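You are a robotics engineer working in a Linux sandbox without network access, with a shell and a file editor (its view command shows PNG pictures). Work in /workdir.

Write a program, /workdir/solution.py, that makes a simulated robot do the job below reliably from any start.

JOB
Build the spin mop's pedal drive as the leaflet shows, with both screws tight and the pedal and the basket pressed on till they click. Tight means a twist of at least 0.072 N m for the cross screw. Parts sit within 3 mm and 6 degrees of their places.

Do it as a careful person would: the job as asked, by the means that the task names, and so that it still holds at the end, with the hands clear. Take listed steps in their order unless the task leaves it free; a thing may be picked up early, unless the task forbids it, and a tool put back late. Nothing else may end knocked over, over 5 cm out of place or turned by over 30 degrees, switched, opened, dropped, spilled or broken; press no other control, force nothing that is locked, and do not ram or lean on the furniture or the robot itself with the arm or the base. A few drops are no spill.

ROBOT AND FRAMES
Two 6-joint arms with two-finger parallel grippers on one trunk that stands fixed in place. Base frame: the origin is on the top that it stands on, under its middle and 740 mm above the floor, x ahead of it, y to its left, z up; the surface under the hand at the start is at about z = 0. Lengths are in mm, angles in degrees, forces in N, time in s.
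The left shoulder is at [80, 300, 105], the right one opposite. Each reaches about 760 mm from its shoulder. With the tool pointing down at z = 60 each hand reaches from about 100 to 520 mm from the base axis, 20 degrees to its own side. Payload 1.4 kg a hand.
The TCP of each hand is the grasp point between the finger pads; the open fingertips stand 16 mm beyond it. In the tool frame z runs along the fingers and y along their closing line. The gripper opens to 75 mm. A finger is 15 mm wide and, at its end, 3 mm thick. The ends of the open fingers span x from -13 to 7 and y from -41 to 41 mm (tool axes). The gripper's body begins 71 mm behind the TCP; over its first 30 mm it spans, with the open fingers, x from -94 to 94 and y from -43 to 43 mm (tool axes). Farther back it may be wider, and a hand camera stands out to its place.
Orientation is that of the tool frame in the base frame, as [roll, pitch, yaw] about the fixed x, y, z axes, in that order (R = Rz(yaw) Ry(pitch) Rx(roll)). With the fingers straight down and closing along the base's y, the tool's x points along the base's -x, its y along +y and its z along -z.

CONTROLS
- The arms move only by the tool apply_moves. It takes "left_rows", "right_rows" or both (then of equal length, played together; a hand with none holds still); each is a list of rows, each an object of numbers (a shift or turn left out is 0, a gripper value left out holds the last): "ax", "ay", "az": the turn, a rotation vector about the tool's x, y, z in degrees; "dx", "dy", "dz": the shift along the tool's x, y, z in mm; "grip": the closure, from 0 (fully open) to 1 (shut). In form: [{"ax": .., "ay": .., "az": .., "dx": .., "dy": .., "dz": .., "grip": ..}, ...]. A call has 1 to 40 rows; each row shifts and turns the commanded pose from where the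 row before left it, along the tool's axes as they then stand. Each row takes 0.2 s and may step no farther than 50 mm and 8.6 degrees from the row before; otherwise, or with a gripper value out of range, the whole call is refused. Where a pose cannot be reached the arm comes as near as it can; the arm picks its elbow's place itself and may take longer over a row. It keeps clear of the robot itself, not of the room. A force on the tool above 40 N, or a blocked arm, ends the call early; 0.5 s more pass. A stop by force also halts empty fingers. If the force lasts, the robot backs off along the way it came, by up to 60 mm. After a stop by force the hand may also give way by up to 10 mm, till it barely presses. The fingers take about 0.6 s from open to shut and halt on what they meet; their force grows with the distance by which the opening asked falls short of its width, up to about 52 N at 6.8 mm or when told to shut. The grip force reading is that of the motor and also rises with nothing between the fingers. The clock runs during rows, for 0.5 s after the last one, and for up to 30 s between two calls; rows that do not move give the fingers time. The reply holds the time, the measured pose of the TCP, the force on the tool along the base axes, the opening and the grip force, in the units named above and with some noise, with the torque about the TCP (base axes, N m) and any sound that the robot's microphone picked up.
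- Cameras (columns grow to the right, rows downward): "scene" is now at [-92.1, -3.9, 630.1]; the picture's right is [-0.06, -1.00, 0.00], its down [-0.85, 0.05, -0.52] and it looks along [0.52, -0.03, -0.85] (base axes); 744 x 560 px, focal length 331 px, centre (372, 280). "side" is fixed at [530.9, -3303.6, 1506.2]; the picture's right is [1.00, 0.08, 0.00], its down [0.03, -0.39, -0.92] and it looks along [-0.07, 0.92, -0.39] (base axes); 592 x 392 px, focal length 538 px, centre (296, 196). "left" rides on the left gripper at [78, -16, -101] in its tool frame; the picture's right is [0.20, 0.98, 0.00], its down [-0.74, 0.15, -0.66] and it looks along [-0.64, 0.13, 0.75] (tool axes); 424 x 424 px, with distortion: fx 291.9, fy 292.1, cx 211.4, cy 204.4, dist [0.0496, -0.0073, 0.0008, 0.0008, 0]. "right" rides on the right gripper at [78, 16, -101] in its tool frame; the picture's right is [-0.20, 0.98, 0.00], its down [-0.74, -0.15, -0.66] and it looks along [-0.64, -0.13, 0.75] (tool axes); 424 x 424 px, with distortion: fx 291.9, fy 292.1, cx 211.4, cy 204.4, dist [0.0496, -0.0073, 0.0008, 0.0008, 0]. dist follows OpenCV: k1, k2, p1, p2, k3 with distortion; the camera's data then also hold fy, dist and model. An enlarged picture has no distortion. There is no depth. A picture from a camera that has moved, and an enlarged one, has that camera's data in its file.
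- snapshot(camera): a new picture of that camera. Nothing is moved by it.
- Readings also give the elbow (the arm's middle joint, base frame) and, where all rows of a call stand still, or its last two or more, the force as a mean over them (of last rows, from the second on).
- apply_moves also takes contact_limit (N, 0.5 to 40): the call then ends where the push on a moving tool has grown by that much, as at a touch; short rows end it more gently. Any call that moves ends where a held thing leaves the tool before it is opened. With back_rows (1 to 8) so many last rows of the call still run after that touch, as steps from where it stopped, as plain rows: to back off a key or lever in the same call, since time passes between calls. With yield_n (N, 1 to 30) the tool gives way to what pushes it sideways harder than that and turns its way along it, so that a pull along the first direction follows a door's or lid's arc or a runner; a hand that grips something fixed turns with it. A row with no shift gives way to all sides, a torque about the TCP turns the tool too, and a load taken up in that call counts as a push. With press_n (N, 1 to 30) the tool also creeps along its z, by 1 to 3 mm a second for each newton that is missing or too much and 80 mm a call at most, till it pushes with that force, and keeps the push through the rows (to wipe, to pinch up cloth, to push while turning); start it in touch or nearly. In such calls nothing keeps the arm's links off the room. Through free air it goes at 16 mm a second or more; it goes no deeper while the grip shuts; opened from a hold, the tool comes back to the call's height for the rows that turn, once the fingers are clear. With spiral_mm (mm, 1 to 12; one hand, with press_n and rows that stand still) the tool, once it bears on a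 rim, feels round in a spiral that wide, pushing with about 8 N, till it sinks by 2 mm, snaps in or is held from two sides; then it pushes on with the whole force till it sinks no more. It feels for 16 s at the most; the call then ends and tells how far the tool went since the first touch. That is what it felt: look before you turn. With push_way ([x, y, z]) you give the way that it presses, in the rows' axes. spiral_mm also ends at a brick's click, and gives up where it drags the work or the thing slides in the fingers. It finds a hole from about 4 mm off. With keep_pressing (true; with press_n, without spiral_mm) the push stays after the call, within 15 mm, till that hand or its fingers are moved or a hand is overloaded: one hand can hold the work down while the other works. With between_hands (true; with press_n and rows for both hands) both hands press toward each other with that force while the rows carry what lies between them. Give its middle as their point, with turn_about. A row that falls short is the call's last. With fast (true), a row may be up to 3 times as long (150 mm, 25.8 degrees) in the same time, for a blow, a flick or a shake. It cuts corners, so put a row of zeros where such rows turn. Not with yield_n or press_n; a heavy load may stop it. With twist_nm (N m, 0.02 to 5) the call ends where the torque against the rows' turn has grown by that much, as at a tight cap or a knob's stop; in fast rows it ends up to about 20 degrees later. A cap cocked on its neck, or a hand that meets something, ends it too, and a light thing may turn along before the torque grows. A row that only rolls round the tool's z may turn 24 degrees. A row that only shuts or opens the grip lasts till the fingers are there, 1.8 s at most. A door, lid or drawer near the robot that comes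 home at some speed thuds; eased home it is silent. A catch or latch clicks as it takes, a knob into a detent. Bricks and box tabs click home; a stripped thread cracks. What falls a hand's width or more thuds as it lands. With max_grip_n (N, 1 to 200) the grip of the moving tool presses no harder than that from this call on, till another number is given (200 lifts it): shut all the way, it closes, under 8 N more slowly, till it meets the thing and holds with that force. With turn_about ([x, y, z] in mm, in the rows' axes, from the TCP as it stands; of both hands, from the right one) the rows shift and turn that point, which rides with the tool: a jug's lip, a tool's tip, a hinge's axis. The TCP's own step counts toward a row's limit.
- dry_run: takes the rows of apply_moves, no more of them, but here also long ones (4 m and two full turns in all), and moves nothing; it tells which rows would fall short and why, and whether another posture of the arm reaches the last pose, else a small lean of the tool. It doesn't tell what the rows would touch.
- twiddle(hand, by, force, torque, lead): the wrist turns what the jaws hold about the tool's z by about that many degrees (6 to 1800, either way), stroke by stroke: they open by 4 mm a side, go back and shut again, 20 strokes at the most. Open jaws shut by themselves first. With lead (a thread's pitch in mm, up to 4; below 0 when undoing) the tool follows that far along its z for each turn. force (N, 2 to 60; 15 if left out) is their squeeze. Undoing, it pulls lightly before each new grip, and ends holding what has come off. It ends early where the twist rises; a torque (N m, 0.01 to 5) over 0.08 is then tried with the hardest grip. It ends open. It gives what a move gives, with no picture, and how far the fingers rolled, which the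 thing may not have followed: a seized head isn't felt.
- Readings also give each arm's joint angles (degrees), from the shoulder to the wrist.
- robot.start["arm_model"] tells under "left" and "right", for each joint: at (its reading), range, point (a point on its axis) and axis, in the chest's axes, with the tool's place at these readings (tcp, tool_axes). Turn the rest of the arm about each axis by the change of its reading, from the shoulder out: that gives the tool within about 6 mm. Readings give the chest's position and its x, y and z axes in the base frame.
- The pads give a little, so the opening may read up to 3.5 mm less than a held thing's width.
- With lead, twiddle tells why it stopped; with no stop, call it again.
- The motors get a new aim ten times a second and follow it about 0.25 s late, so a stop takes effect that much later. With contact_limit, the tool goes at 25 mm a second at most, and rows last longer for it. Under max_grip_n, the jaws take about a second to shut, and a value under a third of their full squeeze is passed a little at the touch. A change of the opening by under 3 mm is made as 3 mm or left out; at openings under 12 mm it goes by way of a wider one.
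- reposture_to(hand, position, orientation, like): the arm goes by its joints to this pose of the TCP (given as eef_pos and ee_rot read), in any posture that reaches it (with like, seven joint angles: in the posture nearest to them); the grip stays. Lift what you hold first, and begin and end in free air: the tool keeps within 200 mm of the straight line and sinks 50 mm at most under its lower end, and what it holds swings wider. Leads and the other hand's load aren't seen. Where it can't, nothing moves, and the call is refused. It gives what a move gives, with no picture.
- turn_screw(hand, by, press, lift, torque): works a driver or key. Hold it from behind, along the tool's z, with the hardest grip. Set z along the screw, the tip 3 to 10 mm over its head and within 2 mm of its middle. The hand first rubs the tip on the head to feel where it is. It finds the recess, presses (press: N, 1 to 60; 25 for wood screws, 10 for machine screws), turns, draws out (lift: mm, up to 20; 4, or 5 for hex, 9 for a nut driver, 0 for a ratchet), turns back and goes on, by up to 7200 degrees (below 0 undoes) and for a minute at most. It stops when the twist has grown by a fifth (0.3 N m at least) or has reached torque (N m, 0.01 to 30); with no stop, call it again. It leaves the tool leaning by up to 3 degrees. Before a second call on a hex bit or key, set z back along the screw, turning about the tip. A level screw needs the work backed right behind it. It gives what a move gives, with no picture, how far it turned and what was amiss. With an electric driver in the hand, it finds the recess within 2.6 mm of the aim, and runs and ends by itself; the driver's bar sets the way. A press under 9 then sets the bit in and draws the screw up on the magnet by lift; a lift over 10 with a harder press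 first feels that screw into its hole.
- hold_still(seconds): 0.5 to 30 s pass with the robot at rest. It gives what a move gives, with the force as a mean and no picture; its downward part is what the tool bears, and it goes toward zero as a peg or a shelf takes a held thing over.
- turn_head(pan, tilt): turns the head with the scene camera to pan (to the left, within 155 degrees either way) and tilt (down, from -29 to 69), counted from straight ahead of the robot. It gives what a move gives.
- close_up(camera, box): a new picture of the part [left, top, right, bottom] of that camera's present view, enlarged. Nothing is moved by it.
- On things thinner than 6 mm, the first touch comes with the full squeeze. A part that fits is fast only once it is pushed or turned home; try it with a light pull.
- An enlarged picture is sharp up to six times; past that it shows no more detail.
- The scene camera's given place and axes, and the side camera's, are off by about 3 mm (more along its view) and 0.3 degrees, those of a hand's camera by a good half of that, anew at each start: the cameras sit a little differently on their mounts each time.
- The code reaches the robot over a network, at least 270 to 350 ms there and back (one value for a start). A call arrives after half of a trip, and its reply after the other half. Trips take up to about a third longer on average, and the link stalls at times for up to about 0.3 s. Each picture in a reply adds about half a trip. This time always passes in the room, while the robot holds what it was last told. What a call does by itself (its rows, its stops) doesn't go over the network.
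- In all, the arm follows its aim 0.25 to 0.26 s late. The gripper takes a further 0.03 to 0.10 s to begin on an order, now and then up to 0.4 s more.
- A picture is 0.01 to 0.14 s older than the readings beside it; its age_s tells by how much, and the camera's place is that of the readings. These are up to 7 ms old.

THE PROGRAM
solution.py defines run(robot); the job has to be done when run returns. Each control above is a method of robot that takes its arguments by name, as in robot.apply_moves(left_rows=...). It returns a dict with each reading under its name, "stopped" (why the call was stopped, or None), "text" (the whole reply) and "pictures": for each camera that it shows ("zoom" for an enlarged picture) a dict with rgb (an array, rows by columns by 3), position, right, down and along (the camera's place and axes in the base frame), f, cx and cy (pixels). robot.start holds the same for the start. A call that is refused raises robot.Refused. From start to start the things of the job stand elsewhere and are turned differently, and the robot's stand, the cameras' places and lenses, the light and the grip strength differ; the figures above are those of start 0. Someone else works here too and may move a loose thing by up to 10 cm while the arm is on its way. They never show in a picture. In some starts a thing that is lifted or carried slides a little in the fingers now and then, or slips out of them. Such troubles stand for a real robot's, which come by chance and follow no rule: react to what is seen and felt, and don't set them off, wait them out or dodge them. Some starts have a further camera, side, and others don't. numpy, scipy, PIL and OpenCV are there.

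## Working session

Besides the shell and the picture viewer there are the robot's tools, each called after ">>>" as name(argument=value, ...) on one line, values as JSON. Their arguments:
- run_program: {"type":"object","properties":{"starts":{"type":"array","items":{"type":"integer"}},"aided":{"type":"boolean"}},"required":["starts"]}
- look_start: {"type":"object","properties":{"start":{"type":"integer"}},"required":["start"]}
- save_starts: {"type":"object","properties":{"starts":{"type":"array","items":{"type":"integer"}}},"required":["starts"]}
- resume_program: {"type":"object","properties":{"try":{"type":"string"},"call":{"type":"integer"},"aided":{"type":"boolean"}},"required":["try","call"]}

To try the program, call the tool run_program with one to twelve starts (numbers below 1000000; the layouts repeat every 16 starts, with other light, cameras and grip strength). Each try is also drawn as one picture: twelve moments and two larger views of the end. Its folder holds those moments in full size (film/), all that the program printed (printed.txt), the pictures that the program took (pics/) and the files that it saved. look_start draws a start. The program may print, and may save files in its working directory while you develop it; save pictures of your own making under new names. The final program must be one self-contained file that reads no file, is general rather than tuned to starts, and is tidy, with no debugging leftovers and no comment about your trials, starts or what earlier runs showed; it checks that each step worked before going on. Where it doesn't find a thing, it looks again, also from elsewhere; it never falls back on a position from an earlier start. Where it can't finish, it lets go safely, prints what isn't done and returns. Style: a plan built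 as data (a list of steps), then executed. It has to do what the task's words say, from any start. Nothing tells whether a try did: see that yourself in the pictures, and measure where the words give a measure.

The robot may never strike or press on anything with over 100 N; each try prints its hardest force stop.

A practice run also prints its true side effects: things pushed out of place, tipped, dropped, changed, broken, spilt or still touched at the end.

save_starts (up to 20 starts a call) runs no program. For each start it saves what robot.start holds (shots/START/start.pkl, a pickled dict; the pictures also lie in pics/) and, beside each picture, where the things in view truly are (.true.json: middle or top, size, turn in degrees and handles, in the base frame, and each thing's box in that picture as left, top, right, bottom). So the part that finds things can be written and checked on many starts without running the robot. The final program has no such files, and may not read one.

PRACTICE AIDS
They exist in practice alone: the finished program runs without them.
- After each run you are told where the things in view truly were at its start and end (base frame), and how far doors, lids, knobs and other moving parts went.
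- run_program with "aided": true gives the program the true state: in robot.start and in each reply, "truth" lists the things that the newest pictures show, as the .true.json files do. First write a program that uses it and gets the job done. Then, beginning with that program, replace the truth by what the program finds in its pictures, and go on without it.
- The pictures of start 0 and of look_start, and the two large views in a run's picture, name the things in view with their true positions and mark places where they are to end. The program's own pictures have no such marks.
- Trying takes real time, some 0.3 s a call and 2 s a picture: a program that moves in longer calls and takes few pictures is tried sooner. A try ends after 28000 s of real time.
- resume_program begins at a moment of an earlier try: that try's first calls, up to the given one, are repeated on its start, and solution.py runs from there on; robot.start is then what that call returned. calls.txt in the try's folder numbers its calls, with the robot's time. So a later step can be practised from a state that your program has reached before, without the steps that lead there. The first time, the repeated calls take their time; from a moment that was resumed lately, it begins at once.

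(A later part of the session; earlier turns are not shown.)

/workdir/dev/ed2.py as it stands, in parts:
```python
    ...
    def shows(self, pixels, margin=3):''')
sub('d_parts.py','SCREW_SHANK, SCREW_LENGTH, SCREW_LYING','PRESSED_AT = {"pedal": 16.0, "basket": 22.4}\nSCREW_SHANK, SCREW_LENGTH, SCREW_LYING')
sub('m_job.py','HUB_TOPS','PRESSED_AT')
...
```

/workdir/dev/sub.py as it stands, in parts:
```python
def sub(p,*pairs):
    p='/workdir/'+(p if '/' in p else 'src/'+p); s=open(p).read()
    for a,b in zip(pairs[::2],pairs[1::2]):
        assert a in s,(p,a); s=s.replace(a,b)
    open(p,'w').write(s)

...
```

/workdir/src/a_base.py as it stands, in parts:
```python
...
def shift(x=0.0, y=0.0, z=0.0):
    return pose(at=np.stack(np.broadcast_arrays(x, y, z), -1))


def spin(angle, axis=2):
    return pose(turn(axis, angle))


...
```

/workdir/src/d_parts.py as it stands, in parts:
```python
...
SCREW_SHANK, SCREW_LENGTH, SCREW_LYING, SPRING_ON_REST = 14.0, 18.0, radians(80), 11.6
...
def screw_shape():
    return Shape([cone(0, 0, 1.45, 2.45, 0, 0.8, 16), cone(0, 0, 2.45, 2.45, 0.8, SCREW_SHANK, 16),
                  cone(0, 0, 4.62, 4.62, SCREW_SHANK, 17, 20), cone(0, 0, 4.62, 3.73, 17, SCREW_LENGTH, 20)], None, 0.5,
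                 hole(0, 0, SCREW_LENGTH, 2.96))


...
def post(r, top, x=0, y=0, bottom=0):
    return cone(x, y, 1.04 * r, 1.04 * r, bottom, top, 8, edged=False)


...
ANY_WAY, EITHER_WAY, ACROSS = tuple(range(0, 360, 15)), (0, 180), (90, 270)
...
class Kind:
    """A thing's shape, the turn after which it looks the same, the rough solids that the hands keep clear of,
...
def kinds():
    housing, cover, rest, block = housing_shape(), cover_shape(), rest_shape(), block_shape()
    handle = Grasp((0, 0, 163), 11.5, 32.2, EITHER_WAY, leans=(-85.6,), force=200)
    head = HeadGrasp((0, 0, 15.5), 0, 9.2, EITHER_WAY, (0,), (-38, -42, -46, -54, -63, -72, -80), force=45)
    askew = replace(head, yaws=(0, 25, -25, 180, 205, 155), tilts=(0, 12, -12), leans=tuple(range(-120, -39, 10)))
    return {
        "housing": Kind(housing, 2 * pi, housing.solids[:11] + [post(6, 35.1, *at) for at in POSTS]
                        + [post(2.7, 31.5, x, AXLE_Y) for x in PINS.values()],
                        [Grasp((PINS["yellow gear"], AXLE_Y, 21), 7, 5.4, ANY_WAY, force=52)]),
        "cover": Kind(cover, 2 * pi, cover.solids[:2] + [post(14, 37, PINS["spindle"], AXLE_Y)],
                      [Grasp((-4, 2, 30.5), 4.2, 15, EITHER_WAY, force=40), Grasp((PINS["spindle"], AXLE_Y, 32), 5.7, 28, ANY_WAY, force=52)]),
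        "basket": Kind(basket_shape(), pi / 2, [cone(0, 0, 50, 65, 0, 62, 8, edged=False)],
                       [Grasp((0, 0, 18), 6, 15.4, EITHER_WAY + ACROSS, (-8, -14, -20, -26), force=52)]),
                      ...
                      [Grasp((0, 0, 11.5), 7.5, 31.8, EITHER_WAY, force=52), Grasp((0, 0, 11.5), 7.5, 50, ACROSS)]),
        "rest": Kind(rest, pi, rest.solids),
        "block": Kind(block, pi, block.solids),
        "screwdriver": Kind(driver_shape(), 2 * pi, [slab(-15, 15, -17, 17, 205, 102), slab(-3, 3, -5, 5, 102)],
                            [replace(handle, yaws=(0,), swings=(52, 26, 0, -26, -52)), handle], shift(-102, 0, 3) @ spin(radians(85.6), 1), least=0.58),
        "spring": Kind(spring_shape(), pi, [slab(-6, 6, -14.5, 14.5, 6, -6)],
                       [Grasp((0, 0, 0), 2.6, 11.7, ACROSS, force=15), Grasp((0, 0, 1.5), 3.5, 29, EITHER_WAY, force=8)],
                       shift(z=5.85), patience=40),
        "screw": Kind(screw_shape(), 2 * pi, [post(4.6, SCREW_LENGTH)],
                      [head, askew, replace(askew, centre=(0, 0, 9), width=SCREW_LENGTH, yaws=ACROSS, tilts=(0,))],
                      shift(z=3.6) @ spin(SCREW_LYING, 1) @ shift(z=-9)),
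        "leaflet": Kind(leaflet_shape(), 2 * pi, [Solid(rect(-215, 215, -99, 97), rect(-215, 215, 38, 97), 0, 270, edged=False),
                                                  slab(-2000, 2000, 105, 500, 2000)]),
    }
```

```bash
cd /workdir && cat src/m_job.py
```

```text
# ---------------------------------------------------------------- putting the drive together

@dataclass
class Step:
    """One line of the plan: what is done with which part, and what shows that it has worked, if the action does not see to that.
    The part's seat is given on its host, with the number of turns about z that suit it alike, the height over it at which the part
    first meets something, the height from which it is let down, the part that it must fit to, and how far off it may end."""
    text: str
    action: object
    check: object
    part: str
    host: str = "housing"
    seat: tuple = None
    turns: int = 1
    entry: float = 0.0
    lift: float = 0.0
    mate: str = None
    play: tuple = (2.5, 2.5, 3.0)
    grasp: Grasp = None


class Builder(Handler):
    """Puts the parts in their places. SPIN is how far the assembly turns along whenever a screw comes to its end."""
    SEATED, LOOSE = doubt([1.5, 1.5, 0.2], [0.2, 0.2, 2]), doubt([1.5, 1.5, 2], [1.5, 1.5, 3])
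    SPIN = radians(7)
    NUDGES = (0, 0), (0, 0), (0.9, 0), (-0.9, 0), (0, 0.9), (0, -0.9)

    def __init__(self, robot, plan):
        super().__init__(robot)
        self.plan = plan

    def seats(self, step):
        """The poses on its host in which a part fits to its mate as that now lies."""
        at, phase = np.array(step.seat, float), 0.0
        mate = self.things.get(step.mate)
        if mate and mate.parent is self.things[step.host]:
            yaw = yaw_of(mate.place)
            phase = {"spindle": pi + pi / 12 - yaw * 22 / 12, "white gear": pi / 28 - (yaw - pi) * 10 / 28,
                     "basket": yaw + SQUARE_PHASE, "pedal": yaw}.get(step.part, 0.0)
            if step.part == "spring":
                at[1] = (carry(mate.place, [0, 57, 0])[1] + INNER_WALL) / 2
            if step.part in ("pedal", "basket"):
                at[:2] = carry(mate.place, [*(PEG if step.part == "pedal" else (0, 0)), 0])[:2]
        return shift(*at) @ spin(phase + np.linspace(0, 2 * pi, step.turns, endpoint=False))

    def seat(self, step):
        """That seat which is turned most like the part."""
        seats, now = self.seats(step), inv(self.things[step.host].pose) @ self.things[step.part].pose
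        return seats[np.argmin(np.abs(wrap(yaw_of(seats) - yaw_of(now))))]

    def offset(self, step):
        """The part's shift and turn from its seat."""
        return to_twist(inv(self.things[step.host].pose @ self.seat(step)) @ self.things[step.part].pose)

    # ------------------------------------------------------------ the work's place

    def step_costs(self, step, sites):
        """Roughly how awkward a step would be with the housing at these poses; any hold can be had by way of the table."""
        thing, seats = self.things[step.part], self.seats(step)
        grasp = step.grasp or thing.kind.grasps[0]
        every = 2 if len(seats) > 30 else max(1, len(seats) // 4)
        goals, costs = sites[:, None] @ shift(z=COVER_SEAT * (step.host == "cover")) @ seats[::every], []
        for arm in self.arms.values():
            picks = np.full(len(grasp.poses), np.inf) if thing.root.place is None else self.pick_costs(arm, thing, grasp)
            picks = np.minimum(picks, thing.kind.patience - 1)
            few = np.argsort(picks)[:10 if grasp.yaws is ANY_WAY else None]
            costs.append(np.concatenate([(picks[few] + goal_costs(arm, goals[k:k + 40], grasp, few, step.lift)).min((1, 2))
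                                         for k in range(0, len(goals), 40)]))
        return np.min(costs, axis=0).clip(0, 40)

    def room_for_work(self, sites, *but):
        housing = self.things["housing"]
        return self.room_at(housing, sites, *but, *(thing for thing in self.known() if thing.root is housing.root))

    def ranked(self, step, sites, costs):
        """The order in which sites of the housing suit the steps from this one on, given their costs so far.
        They must still do when the assembly has turned along with its screws."""
        steps = [later for later in dropwhile(lambda done: done.text != step.text, self.plan) if later.seat]
        screwing = [k for k, later in enumerate(steps) if later.host == "cover" and not later.entry] + [len(steps)]
        spun = sites @ flat(POSTS[0][0], 0, -self.SPIN * (len(screwing) - 1)) @ shift(-POSTS[0][0])
        costs = costs + np.exp(2 - self.room_for_work(spun, *(self.things[later.part] for later in steps[:screwing[0]])) / 14)
        for k, later in enumerate(steps):
            likely = costs < costs.min() + 15
            costs[likely] += np.max([self.step_costs(later, poses[likely]) for poses in (sites, spun)[:1 + (k > screwing[0])]], axis=0)
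            costs[~likely] = np.inf
        order = np.argsort(costs)
        say('sites', len(sites), 'stay', costs[0], 'best', costs[order[:3]], sites[order[0]][:2, 3], degrees(yaw_of(sites[order[0]])), [round(float(self.step_costs(s, sites[order[:1]])[0]), 1) for s in steps])
        return order

    def draw_near(self, step):
        """Sets the housing where the hands can best work on it."""
        housing = self.things[step.part]
        sites, room = self.free_spots(housing, 12)
        some = self.dice.permutation(len(sites))[:900]
        sites, costs = sites[some], np.exp(3.2 - room[some] / 14)
        if not housing.parent:
            sites, costs = np.r_[[housing.pose], sites], np.r_[-3, costs]
        order = self.ranked(step, sites, costs)
        for k in order[:30]:
            if k == 0 and not housing.parent:
                return
            hold = self.choose_hold(housing, sites[k][None], 40, housing.kind.grasps[0])
            if hold.cost < 12:
                self.pick(housing, hold)
                return self.lay_down(hold.arm, hold.goal)
        hold = self.fetch(housing, sites[order[:5]], 40, housing.kind.grasps[0])
        self.lay_down(hold.arm, hold.goal)

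    def slide_work(self, step):
        """Slides the assembly over the table, by its cover or a post, to a place nearby that suits the steps from this one on."""
        for arm in self.arms.values():
            if arm.load:
                self.put_aside(arm)
        work = self.things["housing"].root
        moves = self.dice.uniform(-1, 1, (1500, 3)) * [130, 130, 1] * self.dice.uniform(0.3, 1, (1500, 1))
        ways = flat(*(np.r_[work.pose[:2, 3], yaw_of(work.pose)] + np.linspace(0, 1, 7)[:, None] * moves[:, None]).T)
        room = np.array([self.room_for_work(poses) for poses in ways])
        clear = np.flatnonzero(room.min(0) >= min(room[0, 0], 10))[:700]
        sites, costs = ways[-1, clear], np.exp(3.2 - room[-1, clear] / 14) + norm(moves[clear] * [1, 1, 100], axis=1) / 60
        grasps = work.kind.grasps if work.name == "cover" else [Grasp((*at, 31.5), 3.5, 12, ANY_WAY, force=52) for at in POSTS]
        picks = self.ways(work, grasps)
        for site in sites[self.ranked(step, sites, costs)[:30]] if len(sites) else ():
            hold = cheapest(self.best_hold(arm, work, grasp, cost, site[None] @ work.kind.lie, 12) for (arm, grasp), cost in picks.items())
            if hold.cost < 15:
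                self.seize(work, hold)
                with suppress(Trouble):
                    hold.arm.line(raised(hold.goal, -2.5) @ inv(work.place), 6, free=False)
                self.let_go(hold.arm, None)
                return self.see(hold.arm, work, 12)

    # ------------------------------------------------------------ looking at the work

    def looks_at(self, thing, slants=(12, 62)):
        """Three views of a part on the assembly, the first from where the working hand is if that will do."""
        arm = self.arms[self.working]
        arm = self.other(arm) if arm.load else arm
        for again in range(3):
            local = carry(inv(self.camera(arm.hand)), thing.middle)
            slant = degrees(np.arccos(unit(self.camera(arm.hand)[:3, 3] - thing.middle)[2]))
            if again or norm(local) > 260 or norm(local[:2]) > 0.6 * local[2] or slant < slants[0]:
                self.travel(arm, self.vantage(arm, thing.middle, (160, 210), 2.0 * again, slants))
            self.see(arm, thing.root, 6)
            yield self.picture(arm.hand, thing.middle, thing.kind.shape.radius + 8)

    def is_seated(self, step):
        """Whether the part is seen to lie on its seat."""
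        thing, host = self.things[step.part], self.things[step.host]
        if thing.parent is not host:
            return False
        seat = self.seat(step)
        for view in self.looks_at(thing):
            if self.sight_rider(view, thing, [host.pose @ seat, thing.pose], 4, self.LOOSE):
                off = to_twist(inv(seat) @ thing.place)
                say('seated?', rel(self, step))
                if (np.abs(off[:3]) < step.play).all() and np.ptp(np.cross(off[3:], thing.kind.shape.corners) @ UP) < 6:
                    thing.place = seat @ flat(off[0], off[1], off[5])
                    return True
        return False

    def gap_below(self, view, cover, housing):
        """How far the cover is from lying on the housing, or from the height that it would have there if that is not made out."""
        others, spread = self.hiding(view, housing, cover.middle), doubt([0.3, 0.3, 2], 0.3)
        under = max((fit(view, housing.kind.shape, cover.pose @ shift(z=-COVER_SEAT - gap), spread, 2, others) for gap in (0, 4)), key=lambda f: f.merit)
        say('under', under.merit, (inv(under.pose) @ cover.pose)[2, 3], cover.pose[2, 3], degrees(lean_of(cover.pose)))
        return (inv(under.pose) @ cover.pose if under.merit > self.GOOD else cover.pose)[2, 3] - COVER_SEAT

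    def is_closed(self, step):
        """Whether the cover is seen to lie low and level on the housing. From then on it is the cover that shows where both are."""
        cover, housing, arm = self.things[step.part], self.things[step.host], self.arms[self.working]
        for again in range(3 * (cover.parent is housing)):
            self.travel(arm, self.vantage(arm, carry(housing.pose, [-20, -20, 40]), (210, 270), 2.0 * again))
            view = self.picture(arm.hand, housing.middle, 120)
            top = self.fitted(view, cover, [housing.pose @ shift(*step.seat), *cover.turned(UP, 6)], 10, doubt(3, 2))
            if top.merit > self.GOOD:
                cover.place = inv(housing.pose) @ top.pose
                if abs(self.gap_below(view, cover, housing)) < 2.2 and lean_of(top.pose) < radians(1.1):
                    cover.kind.lie = shift(*step.seat)
                    cover.put(top.pose)
                    housing.put(inv(cover.kind.lie), cover)
                    break
        return housing.parent is cover

    def is_fast(self, step):
        return self.things[step.part].fast and self.things[step.part].parent is self.things[step.host]

    def inspect_mate(self, step):
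        """Finds how the part lies that the step's part must fit to."""
        mate = self.things[step.mate]
        turns = spin(radians(np.r_[0:45:6, -42:0:6] if step.part == "basket" else np.zeros(1)))
        if not any(self.sight_rider(view, mate, mate.pose @ turns, 3, self.SEATED) for view in self.looks_at(mate)):
            raise Trouble(f"the {mate.name} cannot be made out")

    # ------------------------------------------------------------ putting parts in

    def over(self, arm, step, height, nudge=(0, 0)):
        """The tool's pose that has the load so high over its seat."""
        return raised(self.things[step.host].pose @ shift(*nudge) @ self.seat(step), height) @ inv(arm.load.place)

    def bring(self, step):
        """Fetches the part and holds it over its seat. Gives the arm."""
        thing, host = self.things[step.part], self.things[step.host]
        if step.mate and thing.parent is not host:
            self.inspect_mate(step)
        hold = self.fetch(thing, host.pose @ self.seats(step), step.lift, step.grasp or thing.kind.grasps[0])
        arm, seat = hold.arm, inv(host.pose) @ hold.goal
        tool = hold.goal @ inv(thing.place)
        self.travel(arm, self.peephole(arm, host.root, raised(tool, step.lift)), then=ALL_ROUND @ tool)
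        self.see_load(arm)
        self.see(arm, host.root, 8)
        if norm(thing.pose[:2, 3] - hold.goal[:2, 3]) > 20:
            arm.line(raised(host.pose @ seat, step.lift) @ inv(thing.place))
        say(step.part, arm.hand, 'tilt', degrees(lean_of(arm.pose @ pose(DOWN))), 'q', degrees(arm.q).round())
        return arm

    def line_up(self, arm, step, height, nudge=(0, 0)):
        """Brings the load to where the shoulder alone lets it down to this height over its seat."""
        arm.hover(self.over(arm, step, height, nudge), 6)
        self.see(arm, self.things[step.host].root, 4)
        arm.settle(self.over(arm, step, height, nudge), arm.load.place[:3, 3], arm.load.kind.shape.radius)
        say('lined up', height, rel(self, step))

    def sink_to(self, arm, step, height):
        """Lets the load down towards this height over its seat, and gives the height at which it stays."""
        stays = height + arm.sink(self.over(arm, step, height), arm.load.place[:3, 3])
        say('sunk', height, rel(self, step), arm.force)
        arm.check_grip()
        return stays

    def thread_on(self, arm, step, depth, beyond=3.0):
        """Lets the load down till it is that deep past its first contact, trying anew while it catches on something."""
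        for nudge in self.NUDGES:
            self.line_up(arm, step, step.entry, nudge)
            if self.sink_to(arm, step, step.entry - depth - beyond) < step.entry - depth:
                return
            arm.rise(8)
            self.see_load(arm)
        raise Trouble(f"the {step.part} does not go into its place")

    def leave_on(self, arm, step):
        """Lets go of the load, unless its host has been moved away from under it."""
        host = self.things[step.host]
        self.see(arm, host.root, 4)
        if norm(self.offset(step)[:2]) > 10:
            raise Trouble(f"the {host.name} has moved")
        self.let_go(arm, host)

    def lay_bar(self, step):
        """Lets the bar into its channel and slides it to the front stop, which leaves room for the spring."""
        arm = self.bring(step)
        self.thread_on(arm, step, 2.5)
        arm.line(self.over(arm, step, 0.2, (0, -4.5)), 1.5, free=False)
        self.leave_on(arm, step)

    def lay_spring(self, step):
        """Lays the spring behind the bar. One that can only be taken by its ends is let go a few mm over its seat."""
        spring, housing = self.things[step.part], self.things[step.host]
        across, endwise = (self.choose_hold(spring, housing.pose @ self.seats(step), step.lift, grasp) for grasp in spring.kind.grasps)
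        if across.cost > 25 and endwise.cost < spring.kind.patience:
            step = replace(step, seat=np.add(step.seat, [0, 0, 4]), entry=step.entry - 4, grasp=spring.kind.grasps[1])
        arm = self.bring(step)
        self.thread_on(arm, step, step.entry - 2)
        self.leave_on(arm, step)

    def jiggle(self, arm, step, turns, pivot=(0, 0, 0)):
        """Lets the threaded load down, turning it to and fro about its pivot where it sticks, and gives the height at which it stays.
        'turns' has for some heights the angles, in degrees, that are tried while it is above them."""
        height = self.sink_to(arm, step, -3)
        for level, angle in [(level, angle) for level, angles in turns.items() for angle in radians(angles)]:
            if height > level:
                about = pose(at=carry(arm.load.pose, pivot))
                arm.line(raised(about @ spin(angle) @ inv(about) @ arm.pose, -2.5), 12, free=False)
                height = self.sink_to(arm, step, -3)
        return height

    def mount_gear(self, step):
        """Threads a gear on its pin, and turns it while its teeth stand on those of its neighbours."""
        arm = self.bring(step)
        self.thread_on(arm, step, 3)
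        arm.line(self.over(arm, step, 6), 2.5, free=False)
        self.jiggle(arm, step, {6.5: [7, -14, 25, -36, 45, -50], 3: [2, -4, 4]})
        self.leave_on(arm, step)

    def close_cover(self, step):
        """Lets the cover down over the spindle and its collars over the posts."""
        arm = self.bring(step)
        self.thread_on(arm, step, 3)
        arm.line(self.over(arm, step, 7), 2.5, free=False)
        self.jiggle(arm, step, {1.5: [1.5, -3, 4, -5, 6, -7]}, (PINS["spindle"], AXLE_Y, 0))
        self.leave_on(arm, step)

    def stand_screw(self, step):
        """Lets a screw slide into its hole."""
        arm = self.bring(step)
        self.thread_on(arm, step, 2, 2)
        if self.offset(step)[2] < 1.5:
            arm.rise(4.5 - self.offset(step)[2])
        self.leave_on(arm, step)

    def press_in_grip(self, arm, step):
        """Sets the load on its peg and presses ever harder till it clicks or would slide in the fingers."""
        thing = arm.load
        self.thread_on(arm, step, 2)
        arm.pressed = thing
        _dump(self, step.part + ' on')
        if self.jiggle(arm, step, {5: [5, -10, 16, -22, 29, -36]}) > 5:
            raise Trouble(f"the {step.part} does not slide on its peg")
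        posture = arm.joints_for(self.over(arm, step, 1))
        for force in range(8, 25, 4):
            if not thing.fast:
                arm.push(posture, thing.place[:3, 3], force)
                say('press', force, rel(self, step), arm.force, thing.fast)

    def press_on_top(self, arm, thing):
        """Presses on the middle of a thing with the fingertips, ever harder till it clicks."""
        corner = FINGERTIP + 5 * X * np.clip(-10 * arm.pose[2, 0], -1, 1)
        tool = inv(thing.pose) @ pose(arm.pose[:3, :3], carry(thing.pose, PRESSED_AT[thing.name] * UP)) @ pose(at=-corner)
        arm.set_fingers(7)
        self.see(arm, thing.root, 4)
        arm.hover(thing.pose @ tool, 7)
        arm.settle(thing.pose @ tool, corner, within=0.9)
        say('on top', arm.sink(raised(thing.pose @ tool, -5), corner, 1.0) - 5)
        posture = arm.q
        for force in range(16, 37, 5):
            if not thing.fast:
                arm.push(posture, corner, force)
                say('press on top', force, carry(inv(thing.pose) @ arm.pose, corner), arm.force, thing.fast)
        arm.relax()
        arm.rise(8)
        arm.line(backed_off(thing, arm.pose, 25), 6)

    def press_on(self, step):
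        """Presses a part on its square peg. One that has borne more than any such fit takes need only be seen in its place."""
        thing, host = self.things[step.part], self.things[step.host]
        if not thing.fast:
            self.press_in_grip(self.bring(step), step)
        arm = self.arms[self.working]
        if arm.load:
            self.let_go(arm, host)
        thing.put(self.seat(step), host)
        if not thing.fast:
            self.press_on_top(arm, thing)
            thing.fast = thing.fast or self.is_seated(step)
```

```bash
cd /workdir && cat src/n_screw.py
```

```text
# ---------------------------------------------------------------- the screws

SCREW_HOME, SCREW_RUN = COVER_TOP - SCREW_SHANK, 4.8


def twirling(swing, tilts=(0,)):
    """The grasp that turns a standing screw by its head, through so many degrees either way."""
    return Grasp((0, 0, SCREW_SHANK), 0, 9.2, (0,), tilts, force=32, swings=tuple(np.linspace(swing, -swing, 5)))


class Fitter(Builder):
    """Runs the screws down with the fingers and tightens them with the screwdriver. The assembly stands free, so
    a screw that can go no further turns it along; pressed down by the screwdriver, that takes about twice the twist asked for."""
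    RECESS, TIGHT = 2.5, 0.13
    WHOLE_RUN, LONGEST_RUN = 6.05 * 2 * pi, 7.4 * 2 * pi

    def follow_turn(self, camera, screw):
        """Finds the assembly anew, which may have turned along with a screw, and gives that clockwise turn."""
        cover, about = screw.root, pose(at=screw.middle)
        before = cover.kind.resting(cover.pose)
        view = self.picture(camera, cover.middle, cover.kind.shape.radius + 20)
        starts = about @ spin(-radians(np.r_[0:28:2.5, -2.5])) @ inv(about) @ before
        found = self.fitted(view, cover, starts, 8, doubt([3, 3, 1.5], [0.7, 0.7, 3]))
        if found.merit < 0.4 and found.share > 0.2:
            raise Lost(cover)
        if found.merit > self.GOOD and found.share > 0.12:
            cover.put(found.pose)
        return -wrap(yaw_of(cover.pose) - yaw_of(before))

    def make_room(self, step, screw):
        """Sees to it that the assembly can turn along with a screw without pushing anything."""
        about = pose(at=screw.middle)
        if self.room_for_work(about @ spin(-1.5 * self.SPIN) @ inv(about) @ self.things["housing"].pose) < 0:
            self.slide_work(step)

    # ------------------------------------------------------------ with the fingers

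    def at_head(self, step, turned, offset):
        """The tool's poses that have the fingertips so turned, and so far from where the screw stands in the cover."""
        return pose(turned, carry(self.things[step.host].pose, [*step.seat[:2], COVER_TOP]) + offset) @ pose(at=-FINGERTIP)

    def off_head(self, arm, step, level):
        """How far the fingertips are from the screw, at this height over the cover."""
        return arm.pose[:3, 3] - self.at_head(step, arm.pose[:3, :3], level * UP)[:3, 3]

    def feel_cover(self, arm, step, turned):
        """Lets the open fingers down around the screw's head, with care. Gives the height at which they seem to meet the cover."""
        arm.hover(self.at_head(step, turned, 0), 13)
        self.follow_turn(arm.hand, self.things[step.part])
        arm.settle(self.at_head(step, turned, 0), FINGERTIP, within=1.2)
        level = arm.sink(self.at_head(step, turned, -7 * UP), FINGERTIP, 0.9) - 7
        arm.relax()
        return level

    def gap_under(self, screw):
        """How high a screw's head should stand over the cover, by how far it has been turned."""
        return SCREW_RUN * np.clip(1 - screw.wound / self.WHOLE_RUN, 0, 1)

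    def clear_cover(self, arm, step, level):
        """Lifts the fingertips off the cover while the head stands high, or the screw would clamp them to it."""
        gap, height = self.gap_under(self.things[step.part]), self.off_head(arm, step, level)[2]
        if gap > 2.2 and height < 0.3 * gap:
            arm.rise(0.6 * gap - height)

    def twirl(self, arm, step, swing, berth):
        """Turns the pinched screw clockwise through one stroke, pressing on it to keep the assembly still, and draws it back
        towards its berth meanwhile. Near the end it turns lightly and a little at a time, till the assembly turns along."""
        screw = self.things[step.part]
        angles = np.linspace(0, radians(2 * swing), int(np.ceil(swing / 4)) + 1)[1:]
        at = carry(arm.pose, FINGERTIP - 0.7 * X * (self.off_head(arm, step, 0) @ arm.pose[:3, 0]))
        ways = at + np.outer(angles / angles[-1], np.r_[np.clip(berth - screw.middle[:2], -3, 3), 0])
        path = arm.joints_for(pose(turn(2, -angles), ways) @ pose(at=-at) @ arm.pose)
        spun = 0.0
        while len(path) and not screw.fast:
            free = int((self.WHOLE_RUN - screw.wound) / angles[0])
            part, path = np.split(path, [max(free, 1)])
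            arm.follow(part + [arm.pushing(posture, FINGERTIP, 4.5 if free > 1 else 0.5) for posture in part], free=False)
            screw.wound += len(part) * angles[0]
            screw.place = shift(*step.seat[:2], SCREW_HOME + self.gap_under(screw))
            if len(path) or free <= 1:
                spun += self.follow_turn(arm.hand, screw)
                screw.fast = spun > radians(3.5 if free <= 1 else 8)
                say('  creep', degrees(screw.wound), arm.twist(at), arm.force, tru(self, arm.hand, screw))

    def run_down(self, step):
        """Turns a standing screw with the fingertips, stroke by stroke, till its head is at the cover."""
        screw, cover = self.things[step.part], self.things[step.host]
        self.make_room(step, screw)
        goals, berth = cover.kind.resting(cover.pose) @ self.seats(step), screw.middle[:2]
        hold = cheapest(self.best_hold(arm, screw, twirling(swing, (0, 6, -6)), 1000 / swing + np.array([0, 4, 4]), goals, step.lift)
                        for arm in self.arms.values() for swing in (108, 102, 96, 84, 66, 45))
        if hold.arm is None:
            raise Trouble(f"no hand can turn {screw.name}")
        arm, swing = hold.arm, hold.grasp.swings[0]
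        back = (hold.goal @ spin(radians(swing) * cos(np.linspace(pi, 0, 16)[1:])) @ hold.tool)[:, :3, :3]
        self.travel(arm, arm.joints_for(self.at_head(step, back[-1], step.lift * UP)), 20, self.at_head(step, back[::-2], -3 * UP))
        self.see(arm, cover, 8)
        arm.grasp, misses, bias, level = hold.grasp, 0, np.zeros(3), self.feel_cover(arm, step, back[-1])
        while misses < 4:
            self.clear_cover(arm, step, level)
            arm.set_fingers(0, arm.grasp.force)
            misses = 0 if arm.grips else misses + 1
            say('pinch', level, self.off_head(arm, step, level), arm.width, arm.force)
            if arm.grips:
                self.twirl(arm, step, swing, berth)
            if screw.fast or screw.wound > self.LONGEST_RUN:
                self.withdraw(arm, screw, self.GAP)
                return self.see(arm, cover, 8)
            say('  twirled', arm.force, self.off_head(arm, step, level))
            heights, gap = level + np.minimum(8 + 4 * np.arange(len(back)), 15), self.gap_under(screw)
            landing = self.at_head(step, back[-1], (level + 0.5 * gap - 0.8) * UP - bias)
            arm.swoop(arm.joints_for(self.at_head(step, back, np.outer(heights, UP))), landing, 20)
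            screw.wound -= self.follow_turn(arm.hand, screw)
            miss = self.off_head(arm, step, level)
            say('stroke', degrees(screw.wound), 'gap', gap, 'miss', miss, 'bias', bias, arm.force, tru(self, arm.hand, screw))
            bias += 0.5 * np.clip(miss - (0.4 + 0.35 * gap) * UP, [-4, -4, -1], [4, 4, 1.5])
            if misses or norm(miss[:2]) > 2.8 or miss[2] > 1.2 + 0.7 * gap:
                arm.rise(11)
                arm.refresh()
                level = self.feel_cover(arm, step, back[-1])
        raise Trouble(f"the fingers miss the head of {screw.name}")

    def is_down(self, step):
        """Whether the screw has taken the assembly along, or else its head is seen close over the cover."""
        screw, cover = self.things[step.part], self.things[step.host]
        for view in self.looks_at(screw, (35, 62)) if screw.wound > self.LONGEST_RUN and not screw.fast else ():
            if self.sight_rider(view, screw, cover.pose @ shift(*step.seat[:2], SCREW_HOME + np.array([0, 2, 4])), 3, doubt([0.3, 0.3, 2], 1)):
                say('gap', screw.place[:3, 3] - [*step.seat[:2], SCREW_HOME])
                screw.fast, screw.wound = screw.place[2, 3] < SCREW_HOME + 1.2, self.WHOLE_RUN
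                break
        return screw.fast

    # ------------------------------------------------------------ with the screwdriver

    def find_tip(self, view, driver, height=None):
        """Where the view shows the screwdriver's tip, given its height; None if it is not made out."""
        start = driver.pose if height is None else raised(driver.pose, height - driver.pose[2, 3])
        found = locate(view, bit_shape(), [start], 14, doubt([3, 3, 0.1], [3, 3, 0.1]))
        say('  bit', round(found.merit, 2), found.pose[:3, 3] - driver.pose[:3, 3])
        return found.pose[:3, 3] if found.merit > 0.5 else None

    def watch(self, arm, step, height=None):
        """Finds the screw's head and the screwdriver's tip in one picture of the other hand's camera."""
        driver, screw, camera = arm.load, self.things[step.mate], self.other(arm).hand
        arm.check_grip()
        self.follow_turn(camera, screw)
        view = self.picture(camera, driver.pose[:3, 3] + 8 * UP, 55)
        self.sight_rider(view, screw, [screw.root.pose @ shift(*step.seat[:2], SCREW_HOME)], 3, doubt([1.5, 1.5, 0.1], 0.2))
        tip, grip = self.find_tip(view, driver, height), carry(driver.pose, arm.grasp.centre)
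        if tip is not None:
            swing = Rotation.from_rotvec(np.cross(unit(driver.pose[:3, 3] - grip), unit(tip - grip))).as_matrix()
            driver.place = inv(arm.pose) @ pose(swing @ driver.pose[:3, :3], tip)

    def upright(self, arm, step, turned, height, aside=(0, 0)):
        """The tool's poses that have the screwdriver so turned, with its tip so high over the screw's head."""
        return pose(turned, carry(self.things[step.mate].pose, [*aside, SCREW_LENGTH + height])) @ inv(arm.load.place)

    def feel_length(self, arm, step, turned):
        """Finds how far the screwdriver reaches, by touching the cover beside the screw."""
        aside, low = (14, -10 * np.sign(step.seat[1])), SCREW_SHANK - SCREW_LENGTH
        arm.hover(self.upright(arm, step, turned, low, aside), 10)
        self.watch(arm, step)
        if arm.sink(self.upright(arm, step, turned, low - 12, aside), arm.load.place[:3, 3], 1.1) < 1:
            raise Trouble("the screwdriver does not meet the cover")
        arm.relax()
        self.watch(arm, step, carry(self.things[step.mate].pose, [*aside, SCREW_SHANK])[2])
        arm.rise(12)

    def engage(self, arm, step, turned):
        """Sets the bit into the screw's recess."""
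        driver, screw, nudge = arm.load, self.things[step.mate], np.zeros(2)
        for _ in range(8):
            arm.hover(self.upright(arm, step, turned, 0, nudge), 7)
            self.watch(arm, step)
            tip = driver.place[:3, 3]
            arm.settle(self.upright(arm, step, turned, 0, nudge), tip, within=0.9)
            arm.sink(self.upright(arm, step, turned, 2, nudge), tip)
            if norm(carry(inv(screw.pose), driver.pose[:3, 3])[:2] - nudge) > 1.5:
                arm.settle(self.upright(arm, step, turned, 0, nudge), tip, within=0.9)
            arm.sink(self.upright(arm, step, turned, -self.RECESS - 2, nudge), tip, 0.9)
            arm.push(arm.q, tip, 4)
            view = self.picture(self.other(arm).hand, driver.pose[:3, 3] + 8 * UP, 55)
            seen = self.find_tip(view, driver, screw.pose[2, 3] + SCREW_LENGTH - self.RECESS)
            miss = carry(inv(screw.pose), driver.pose[:3, 3] if seen is None else seen)[:2]
            say('engage', miss, 'felt', carry(inv(screw.pose), driver.pose[:3, 3]) - [0, 0, SCREW_LENGTH])
            if norm(miss) < 3:
                return
            nudge = 0.7 * nudge - 0.3 * np.clip(miss, -2.5, 2.5)
            arm.relax()
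            arm.rise(9)
        raise Trouble(f"the bit does not find the recess of {screw.name}")

    def drive(self, arm, step, turns):
        """Turns the engaged bit through one sweep, pressing on it. Tells whether the screw is tight."""
        driver, screw = arm.load, self.things[step.mate]
        at, tip, force, spun = driver.pose[:3, 3], driver.place[:3, 3], 11, 0.0
        for posture in arm.joints_for(pose(turns, at) @ inv(driver.place)):
            arm.push(posture, tip, force)
            spun += self.follow_turn(self.other(arm).hand, screw)
            say('drive', force, degrees(spun), arm.twist(at), driver.pose[:3, 3] - at, arm.force, tru(self, self.other(arm).hand, screw))
            if spun > radians(4):
                if arm.twist(at) > self.TIGHT or force > 12:
                    return True
                force, spun = 16, radians(1)
        return False

    def tighten(self, step):
        """Tightens a screw with the screwdriver in one hand, while the other hand watches."""
        driver, screw, cover = self.things[step.part], self.things[step.mate], self.things[step.host]
        self.make_room(step, screw)
        grasp = driver.kind.grasps[0]
        hold = self.fetch(driver, cover.kind.resting(cover.pose) @ self.seats(step), step.lift, grasp)
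        arm, watcher = hold.arm, self.other(hold.arm)
        turns = (hold.goal @ spin(radians(np.linspace(grasp.swings[0], grasp.swings[-1], 14))))[:, :3, :3]
        self.travel(arm, arm.joints_for(self.upright(arm, step, turns[0], step.lift)))
        arm.station = np.concatenate([arm.joints_for(self.upright(arm, step, turns[[0, 3, 6, 8, 11, 13]], h)) for h in (0, step.lift)])
        self.travel(watcher, self.vantage(watcher, (screw.middle + cover.middle) / 2 + 12 * UP, (200, 450), slants=(35, 60)), 0)
        watcher.station = watcher.q[None]
        self.see(watcher, cover, 8)
        self.watch(arm, step)
        _dump(self, step.mate + ' up')
        self.feel_length(arm, step, turns[0])
        for _ in range(10):
            self.engage(arm, step, turns[0])
            tight = self.drive(arm, step, turns)
            arm.relax()
            arm.rise(step.lift if tight else 12)
            if tight:
                arm.station = watcher.station = None
                return
            arm.follow(arm.joints_for(self.upright(arm, step, turns[::-1], 11)))
        raise Trouble(f"{screw.name} does not get tight")

    def put_back(self, step):
        """Lays a tool where it was taken from."""
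        tool = self.things[step.part]
        spots = shift(*np.r_[[[0, 0]], ring(0, 0, 15, 8)].T) @ tool.home
        room = self.room_at(tool, spots)
        hold = self.fetch(tool, spots[room >= min(room.max(), 20)], 40, tool.kind.grasps[-1])
        self.lay_down(hold.arm, hold.goal)

    def is_back(self, step):
        tool = self.things[step.part]
        if tool.home is None or tool.parent:
            return not tool.parent
        return norm(tool.middle - carry(tool.home, tool.kind.shape.centre)) < 35 and tool.pose[:3, 2] @ tool.home[:3, 2] > cos(radians(20))
```

```bash
cd /workdir && cp -r src src_047 && python - <<'E'
import sys; sys.path.insert(0,'dev')
from sub import *
sub('d_parts.py','yaws=(0, 25, -25, 180, 205, 155), tilts=(0, 12, -12)','yaws=(0, 25, -25, 50, -50, 180, 205, 155, 230, 130), tilts=(0, 12, -12)',
'''        "screw": Kind(screw_shape(), 2 * pi, [post(4.6, SCREW_LENGTH)],
                      [head, askew, replace(askew, centre=(0, 0, 9), width=SCREW_LENGTH, yaws=ACROSS, tilts=(0,))],
                      shift(z=3.6) @ spin(SCREW_LYING, 1) @ shift(z=-9)),''','''        "screw": Kind(screw_shape(), 2 * pi, [post(4.6, SCREW_LENGTH)], [head, askew], shift(z=3.6) @ spin(SCREW_LYING, 1) @ shift(z=-9)),''')
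E
cat dev/t65.py | head -40; cat dev/dry.py | head -90; cat dev/m19.py | head -50
```

```text
from lib import *
src=open('t64.py').read(); exec(src[src.index('G=np'):src.index('x0=')]); x=np.load('fit64.npy')
def guard(hand,q):
    global T,fr
    fr=chain(foot_of('right'),q*(np.array([-1,1,1,1,-1,-1]) if hand=='left' else 1)); T=fr[-1]; return parts(x).min((0,2))
if __name__=='__main__':
    say=lambda *a:None
    b=restore('045_start3','7 screw 1',Worker); th=b.things['screw 1']; print(th.middle, degrees(yaw_of(th.pose)))
    for arm in b.arms.values():
        for gi,g in enumerate(th.kind.grasps):
            tools=th.pose@g.poses; aw=awkward(arm,tools,backed_off(th,tools,30)); c=b.pick_costs(arm,th,g); ok=np.flatnonzero(np.isfinite(aw)); q=arm.joints_for(tools)
            if not len(ok): continue
            gd=np.minimum(guard(arm.hand,q[ok]),guard(arm.hand,arm.joints_for(backed_off(th,tools,30))[ok])); L=list(product(g.leans,g.yaws,g.tilts))
            print(arm.hand,gi,len(ok),np.isfinite(c).sum())
            for k in sorted(set(np.argsort(c[ok])[:6])|set(np.argsort(-gd)[:4]),key=lambda k:c[ok[k]]): print('  ',L[ok[k]],aw[ok[k]].round(1),c[ok[k]].round(1),gd[k].round(),degrees(q[ok[k]]).round())
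# whole plan with ideal arms and stubbed sight, on the true layouts
from t11 import *
import t11, lib, traceback
G=Builder.seats.__globals__; LOG=[]
G['say']=lambda *a: LOG.append(a); G['rel']=G['tru']=lambda *a:''; G['_dump']=lambda *a:None; G['_tb']=traceback
class Refused(Exception): pass
def mk(n):
    class R: start=pickle.load(open(f'/workdir/shots/{n}/start.pkl','rb'))
    R.Refused=Refused; R.hold_still=lambda **k:None
    t11.Builder=lambda r:Worker(R,PLAN); b=bench_for(n); b.rows=0
    S=[]
    for f in glob.glob(f'/workdir/shots/{n}/pics/*.true.json'):
        for t in json.load(open(f))['things']:
            if t['name']=='cross screw' and not any(norm(np.subtract(t['centre'],u['centre']))<5 for u in S): S.append(t)
    for k in (0,1):
        s=b.things[f'screw {k+1}']
        s.put(flat(*S[k]['centre'][:2],radians(S[k]['yaw']))@s.kind.lie if k<len(S) else None)
    rng=np.random.default_rng(n)
    for t in b.things.values():
        if t.place is None and t.name=='leaflet': t.put(flat(800,0,-pi/2))
        if t.place is None:
            sp,room=b.free_spots(t,18); t.put(sp[rng.integers(len(sp))]); print('  (made up',t.name,')')
    b.model.error=None
    for a in b.arms.values(): a.b=b
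    return b
def send(s,aims,width=None,**k):
    s.b.rows+=len(aims)+4; s.aim=aims[-1]; d=s.aim-s.q
    s.q=np.clip(s.q,s.aim+s.LAG[0],s.aim+s.LAG[1])
    if width is not None: s.width=s.grasp.width if width==0 and 'trav' not in k and len(aims)==1 else width
    return True
Arm.first_refused=lambda s,p:None; Arm.send=send; Arm.anchor=lambda s:setattr(s,'aim',s.q); _r=Arm.read; Arm.read=lambda s,r:r and _r(s,r)
_p=Arm.push
def push(s,*a): _p(s,a[0],a[1],0); s.pressed and setattr(s.pressed,"fast",True)
Arm.push=push; Arm.twist=lambda s,p:1
Bench.error=lambda s,c:7; Bench.picture=lambda s,*a:None; Bench.sight=lambda s,*a:True; Handler.see_spring=lambda *a:None
def sr(s,view,thing,starts,*a):
    thing.place=inv(thing.parent.pose)@starts[0]; return True
Bench.sight_rider=sr
class F:
    def __init__(s,T): s.pose=T; s.merit=s.share=1
Bench.fitted=lambda s,v,t,starts,*a:F(starts[0])
Fitter.find_tip=lambda s,v,d,h=None:d.pose[:3,3]; Fitter.feel_length=lambda *a:None
def ft(s,cam,screw):
    who=sys._getframe(1).f_code.co_name; a=radians(8)*(who=='drive' or who=='twirl' and screw.wound>radians(2210)); c=screw.root; ab=pose(at=screw.middle); c.put(ab@spin(-a)@inv(ab)@c.pose); return a
Fitter.follow_turn=ft; Builder.gap_below=lambda *a:0
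if __name__=='__main__':
  for n in map(int,sys.argv[1:]):
    t0=time.time(); b=mk(n); LOG.clear(); T=[]
    try:
        for a in b.arms.values(): b.park(a)
        for st in PLAN: t1=time.time(); b.perform(st); T.append(round(time.time()-t1))
        b.wind_up()
    except Trouble as e: print('GAVE UP',st.text,e)
    except Exception: traceback.print_exc()
    print(n,'rows',b.rows,'cpu',T)
    for l in LOG:
        if l[0]=='sites': print('  site',l[6].round(),round(l[7]),l[5][0].round(),end='')
    print('  ',' | '.join(f'{l[0][:6]} {l[2]:.0f}'+(f'/{l[4]:.0f}' if l[2]>9 else '') for l in LOG if len(l)>1 and isinstance(l[1],str) and l[1]=='direct'))
def run(robot):
    _Dev.wall=11; b0=Worker(robot,PLAN)
    for arm in b0.arms.values(): b0.park(arm); arm.set_fingers(19)
    b=_restore(Worker,robot,_BLOB); th=b.things['screw 1']; out=[]
    gs=[th.kind.grasps[0],replace(th.kind.grasps[1],yaws=(0,25,-25,50,-50,180,205,155,230,130),tilts=(0,12,-12,24,-24),leans=tuple(range(-120,-39,20))),th.kind.grasps[2]]
    try:
      for w in (19,12):
        for h,arm in b.arms.items():
            real=b0.arms[h]; real.set_fingers(w)
            for gi,g in enumerate(gs):
                tools=th.pose@g.poses; aw=awkward(arm,tools,backed_off(th,tools,30)); c=b.pick_costs(arm,th,g); L=list(product(g.leans,g.yaws,g.tilts))
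                for k in np.flatnonzero(aw<8)[::1 if w==19 else 4]:
                    a=arm.joints_for(shift(20,25,40)@tools[k])
                    if leeway(a)<0: continue
                    up=np.r_[a[0]*.8,FOLDED[1]+.5,FOLDED[2]-.3,FOLDED[3],a[4:]*.7]; hi=a-radians([0,8,10,0,0,0])
                    way=arm.joints_for(shift(0,np.arange(20,-21,-2),-2)@tools[k]); way=way[leeway(way)>0]
                    if len(way)<21: continue
                    path=np.r_[np.linspace(real.q,up,9)[1:],np.linspace(up,hi,7)[1:],np.linspace(hi,a,3)[1:],way]
                    j=real.first_refused(path); out.append((w,h,gi,L[k],aw[k],c[k],99 if j is None else 2*(j-16)-24))
    finally: _pk.dump(out,open('probe.pkl','wb'))
```

```bash
cd /workdir && grep -n "say(\|rel(\|tru(\|_dump\|_tb" src/*.py | grep -v "^[a-z_/.]*:[0-9]*: *say(" | head -20; cat src/f_body.py | head -100
```

```text
src/m_job.py:304:        _dump(self, step.part + ' on')
src/n_screw.py:221:        _dump(self, step.mate + ' up')
# ---------------------------------------------------------------- the robot's body

FINGER = np.array([[14.9, -3.5, 3.0], [-14.1, -35.5, 7.7], [-61.0, -80.0, 28.0]])  # tool z, x of the slanted edge, thickness
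STRAIGHT_EDGE, FINGERS_SEEM_NEARER = 6.5, 1.4
FOLDED = radians([0, -35, 25, -25, 0, 0])
MAST = [Solid(rect(-25, 25, -25, 25), rect(-190, -140, -25, 25), 0, 560, edged=False), slab(-50, 42, -45, 45, 25)]
ARM_BASE = [post(48, 110), slab(-42, 42, -104, 104, 6)]
KEEP_OUT = [Solid(ring(0, 0, 54, 8), ring(-120, 0, 46, 8), 0, 600, edged=False)] + MAST[1:] + [
    solid for y in (300, -300) for solid in (post(82, 165, 60, y), slab(18, 102, y - 104, y + 104, 6))]


def fingers(width, sections=2):
    """The fingers' shape in the tool's frame."""
    solids = []
    for side, k in product((1, -1), range(sections)):
        outer, inner = (rect(far, STRAIGHT_EDGE, *sorted([side * width / 2, side * (width / 2 + thick)])) for _, far, thick in FINGER[k:k + 2])
        solids.append(Solid(inner, outer, FINGER[k + 1, 0], FINGER[k, 0]))
    return Shape(solids, "black", 0.6)


def gripper_balls(hand, width):
    """Balls that fill the gripper, in the tool's frame: x, y, z, radius and the room that each should have."""
    balls = []
    for z in (14.4, 11, 7, 2, -4, -11, -20, -32, -46):
        far, r = np.interp(-z, -FINGER[:, 0], FINGER[:, 1]), np.interp(-z, -FINGER[:, 0], FINGER[:, 2]) / 2
        xs = np.linspace(far + r, STRAIGHT_EDGE - r, 2 + int((STRAIGHT_EDGE - far - 2 * r) / (2.2 * r + 2)))
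        balls += [(x, side * (width / 2 + r), z, r, 1.5 + r / 2) for x in xs for side in (1, -1)]
    balls += [(x, y, -85, 17, 8) for x in (-78, -52, -26, -2) for y in (-36, -12, 12, 36)]
    balls += [(-44, 0, -125, 38, 12), (-44, 0, -165, 42, 15), (78, -16 * SIDES[hand], -101, 20, 8)]
    return np.array(balls + [(x, -10 * SIDES[hand], -120, 14, 8) for x in (20, 50)])


def arm_balls(frames):
    """Balls that fill an arm from its shoulder to its wrist, for the frames that 'chain' gives."""
    steps = np.linspace(0, 1, 6)[:, None]
    links = steps * LINKS[2], FOREARM - (1 - steps) * [205, 0, 0], [[55, 0, -30], [55, 0, -80]]
    centres = np.concatenate([carry(frame, points) for frame, points in zip(frames[1:4], links)], -2)
    return centres, np.array([50, 40, 36, 36, 42, 55, 48, 38, 34, 34, 38, 46, 42, 42.0])


def arm_outlines(frames, hand, width):
    """Clouds of points whose hulls cover what the arm hides in a picture."""
    star = unit(np.array([v for v in product((-1, 0, 1), repeat=3) if any(v)], float))
    centres, radii = arm_balls(frames)
    balls = gripper_balls(hand, width)
    centres, radii = np.r_[centres, carry(frames[-1], balls[:, :3])], np.r_[radii, balls[:, 3]] + 10
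    last = len(centres) - 1
    groups = [[k, k + 1] for k in range(11)] + [range(14, last - 4), [11, 12, 13, last - 4, last - 3], [last - 2, last - 1, last]]
    clouds = [(centres[group, None] + radii[group, None, None] * star).reshape(-1, 3) for group in map(list, groups)]
    return clouds + [carry(foot_of(hand), solid.corners) for solid in ARM_BASE]


class Obstacles:
    """What a hand keeps clear of: the table, convex solids, the balls of the other arm and clutter of unknown shape."""

    def __init__(self, placed, balls, clutter):
        planes = [np.resize(np.c_[s.normals, -s.offsets], (10, 4)) @ inv(T) for solids, T in placed for s in solids]
        self.planes, self.balls, self.clutter = np.array(planes, np.float32), balls, clutter

    def room(self, points, radii, over_table=True):
        """The free distance around each ball."""
        spots = points.reshape(-1, 3).astype(np.float32)
        low, high = spots.min(0), spots.max(0)
        least = (self.planes[..., :3] * np.where(self.planes[..., :3] > 0, low, high)).sum(2) + self.planes[..., 3]
        free = np.minimum(spots[:, 2] if over_table else 200, self.clutter.distance(spots))
        for planes in self.planes[least.max(1) < 80]:
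            free = np.minimum(free, (planes[:, :3] @ spots.T + planes[:, 3:]).max(0))
        for centre, radius in zip(*self.balls):
            if norm(centre - centre.clip(low, high)) < radius + 80:
                free = np.minimum(free, norm(spots - centre, axis=1) - radius)
        return free.reshape(points.shape[:-1]) - radii


class Clutter:
    """A map of the places where something other than bare table or a known thing was seen."""
    CELL, CORNER, SIZE, HEIGHT = 4.0, np.array([-200.0, -900.0]), (300, 450), 33.0

    def __init__(self):
        self.taken = np.zeros(self.SIZE, bool)
        self.apart = np.full(self.SIZE, 1e3, np.float32)
        self.cells = np.dstack([np.dstack(np.indices(self.SIZE)) * self.CELL + self.CORNER, np.full(self.SIZE, 10.0)])

    def update(self, view, strange, known):
        pixels = view.project(self.cells)
        seen = view.shows(pixels) & view.is_near(self.cells)
        explained = cv2.dilate(sample(known, pixels) * seen, np.ones((5, 5), np.uint8)) > 0
        self.taken = np.where(seen, sample(strange, pixels) > 0, self.taken) & ~explained
        self.apart = cv2.distanceTransform((~self.taken).astype(np.uint8), cv2.DIST_L2, 5).clip(0, 250) * self.CELL

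    def distance(self, points):
        i, j = ((points[:, :2] - self.CORNER) / self.CELL).round().clip(0, np.array(self.SIZE) - 1).astype(int).T
        aside, above = self.apart[i, j] - self.CELL, points[:, 2] - self.HEIGHT
        return np.where((aside > 0) & (above > 0), np.hypot(aside, above), np.maximum(aside, above))
```

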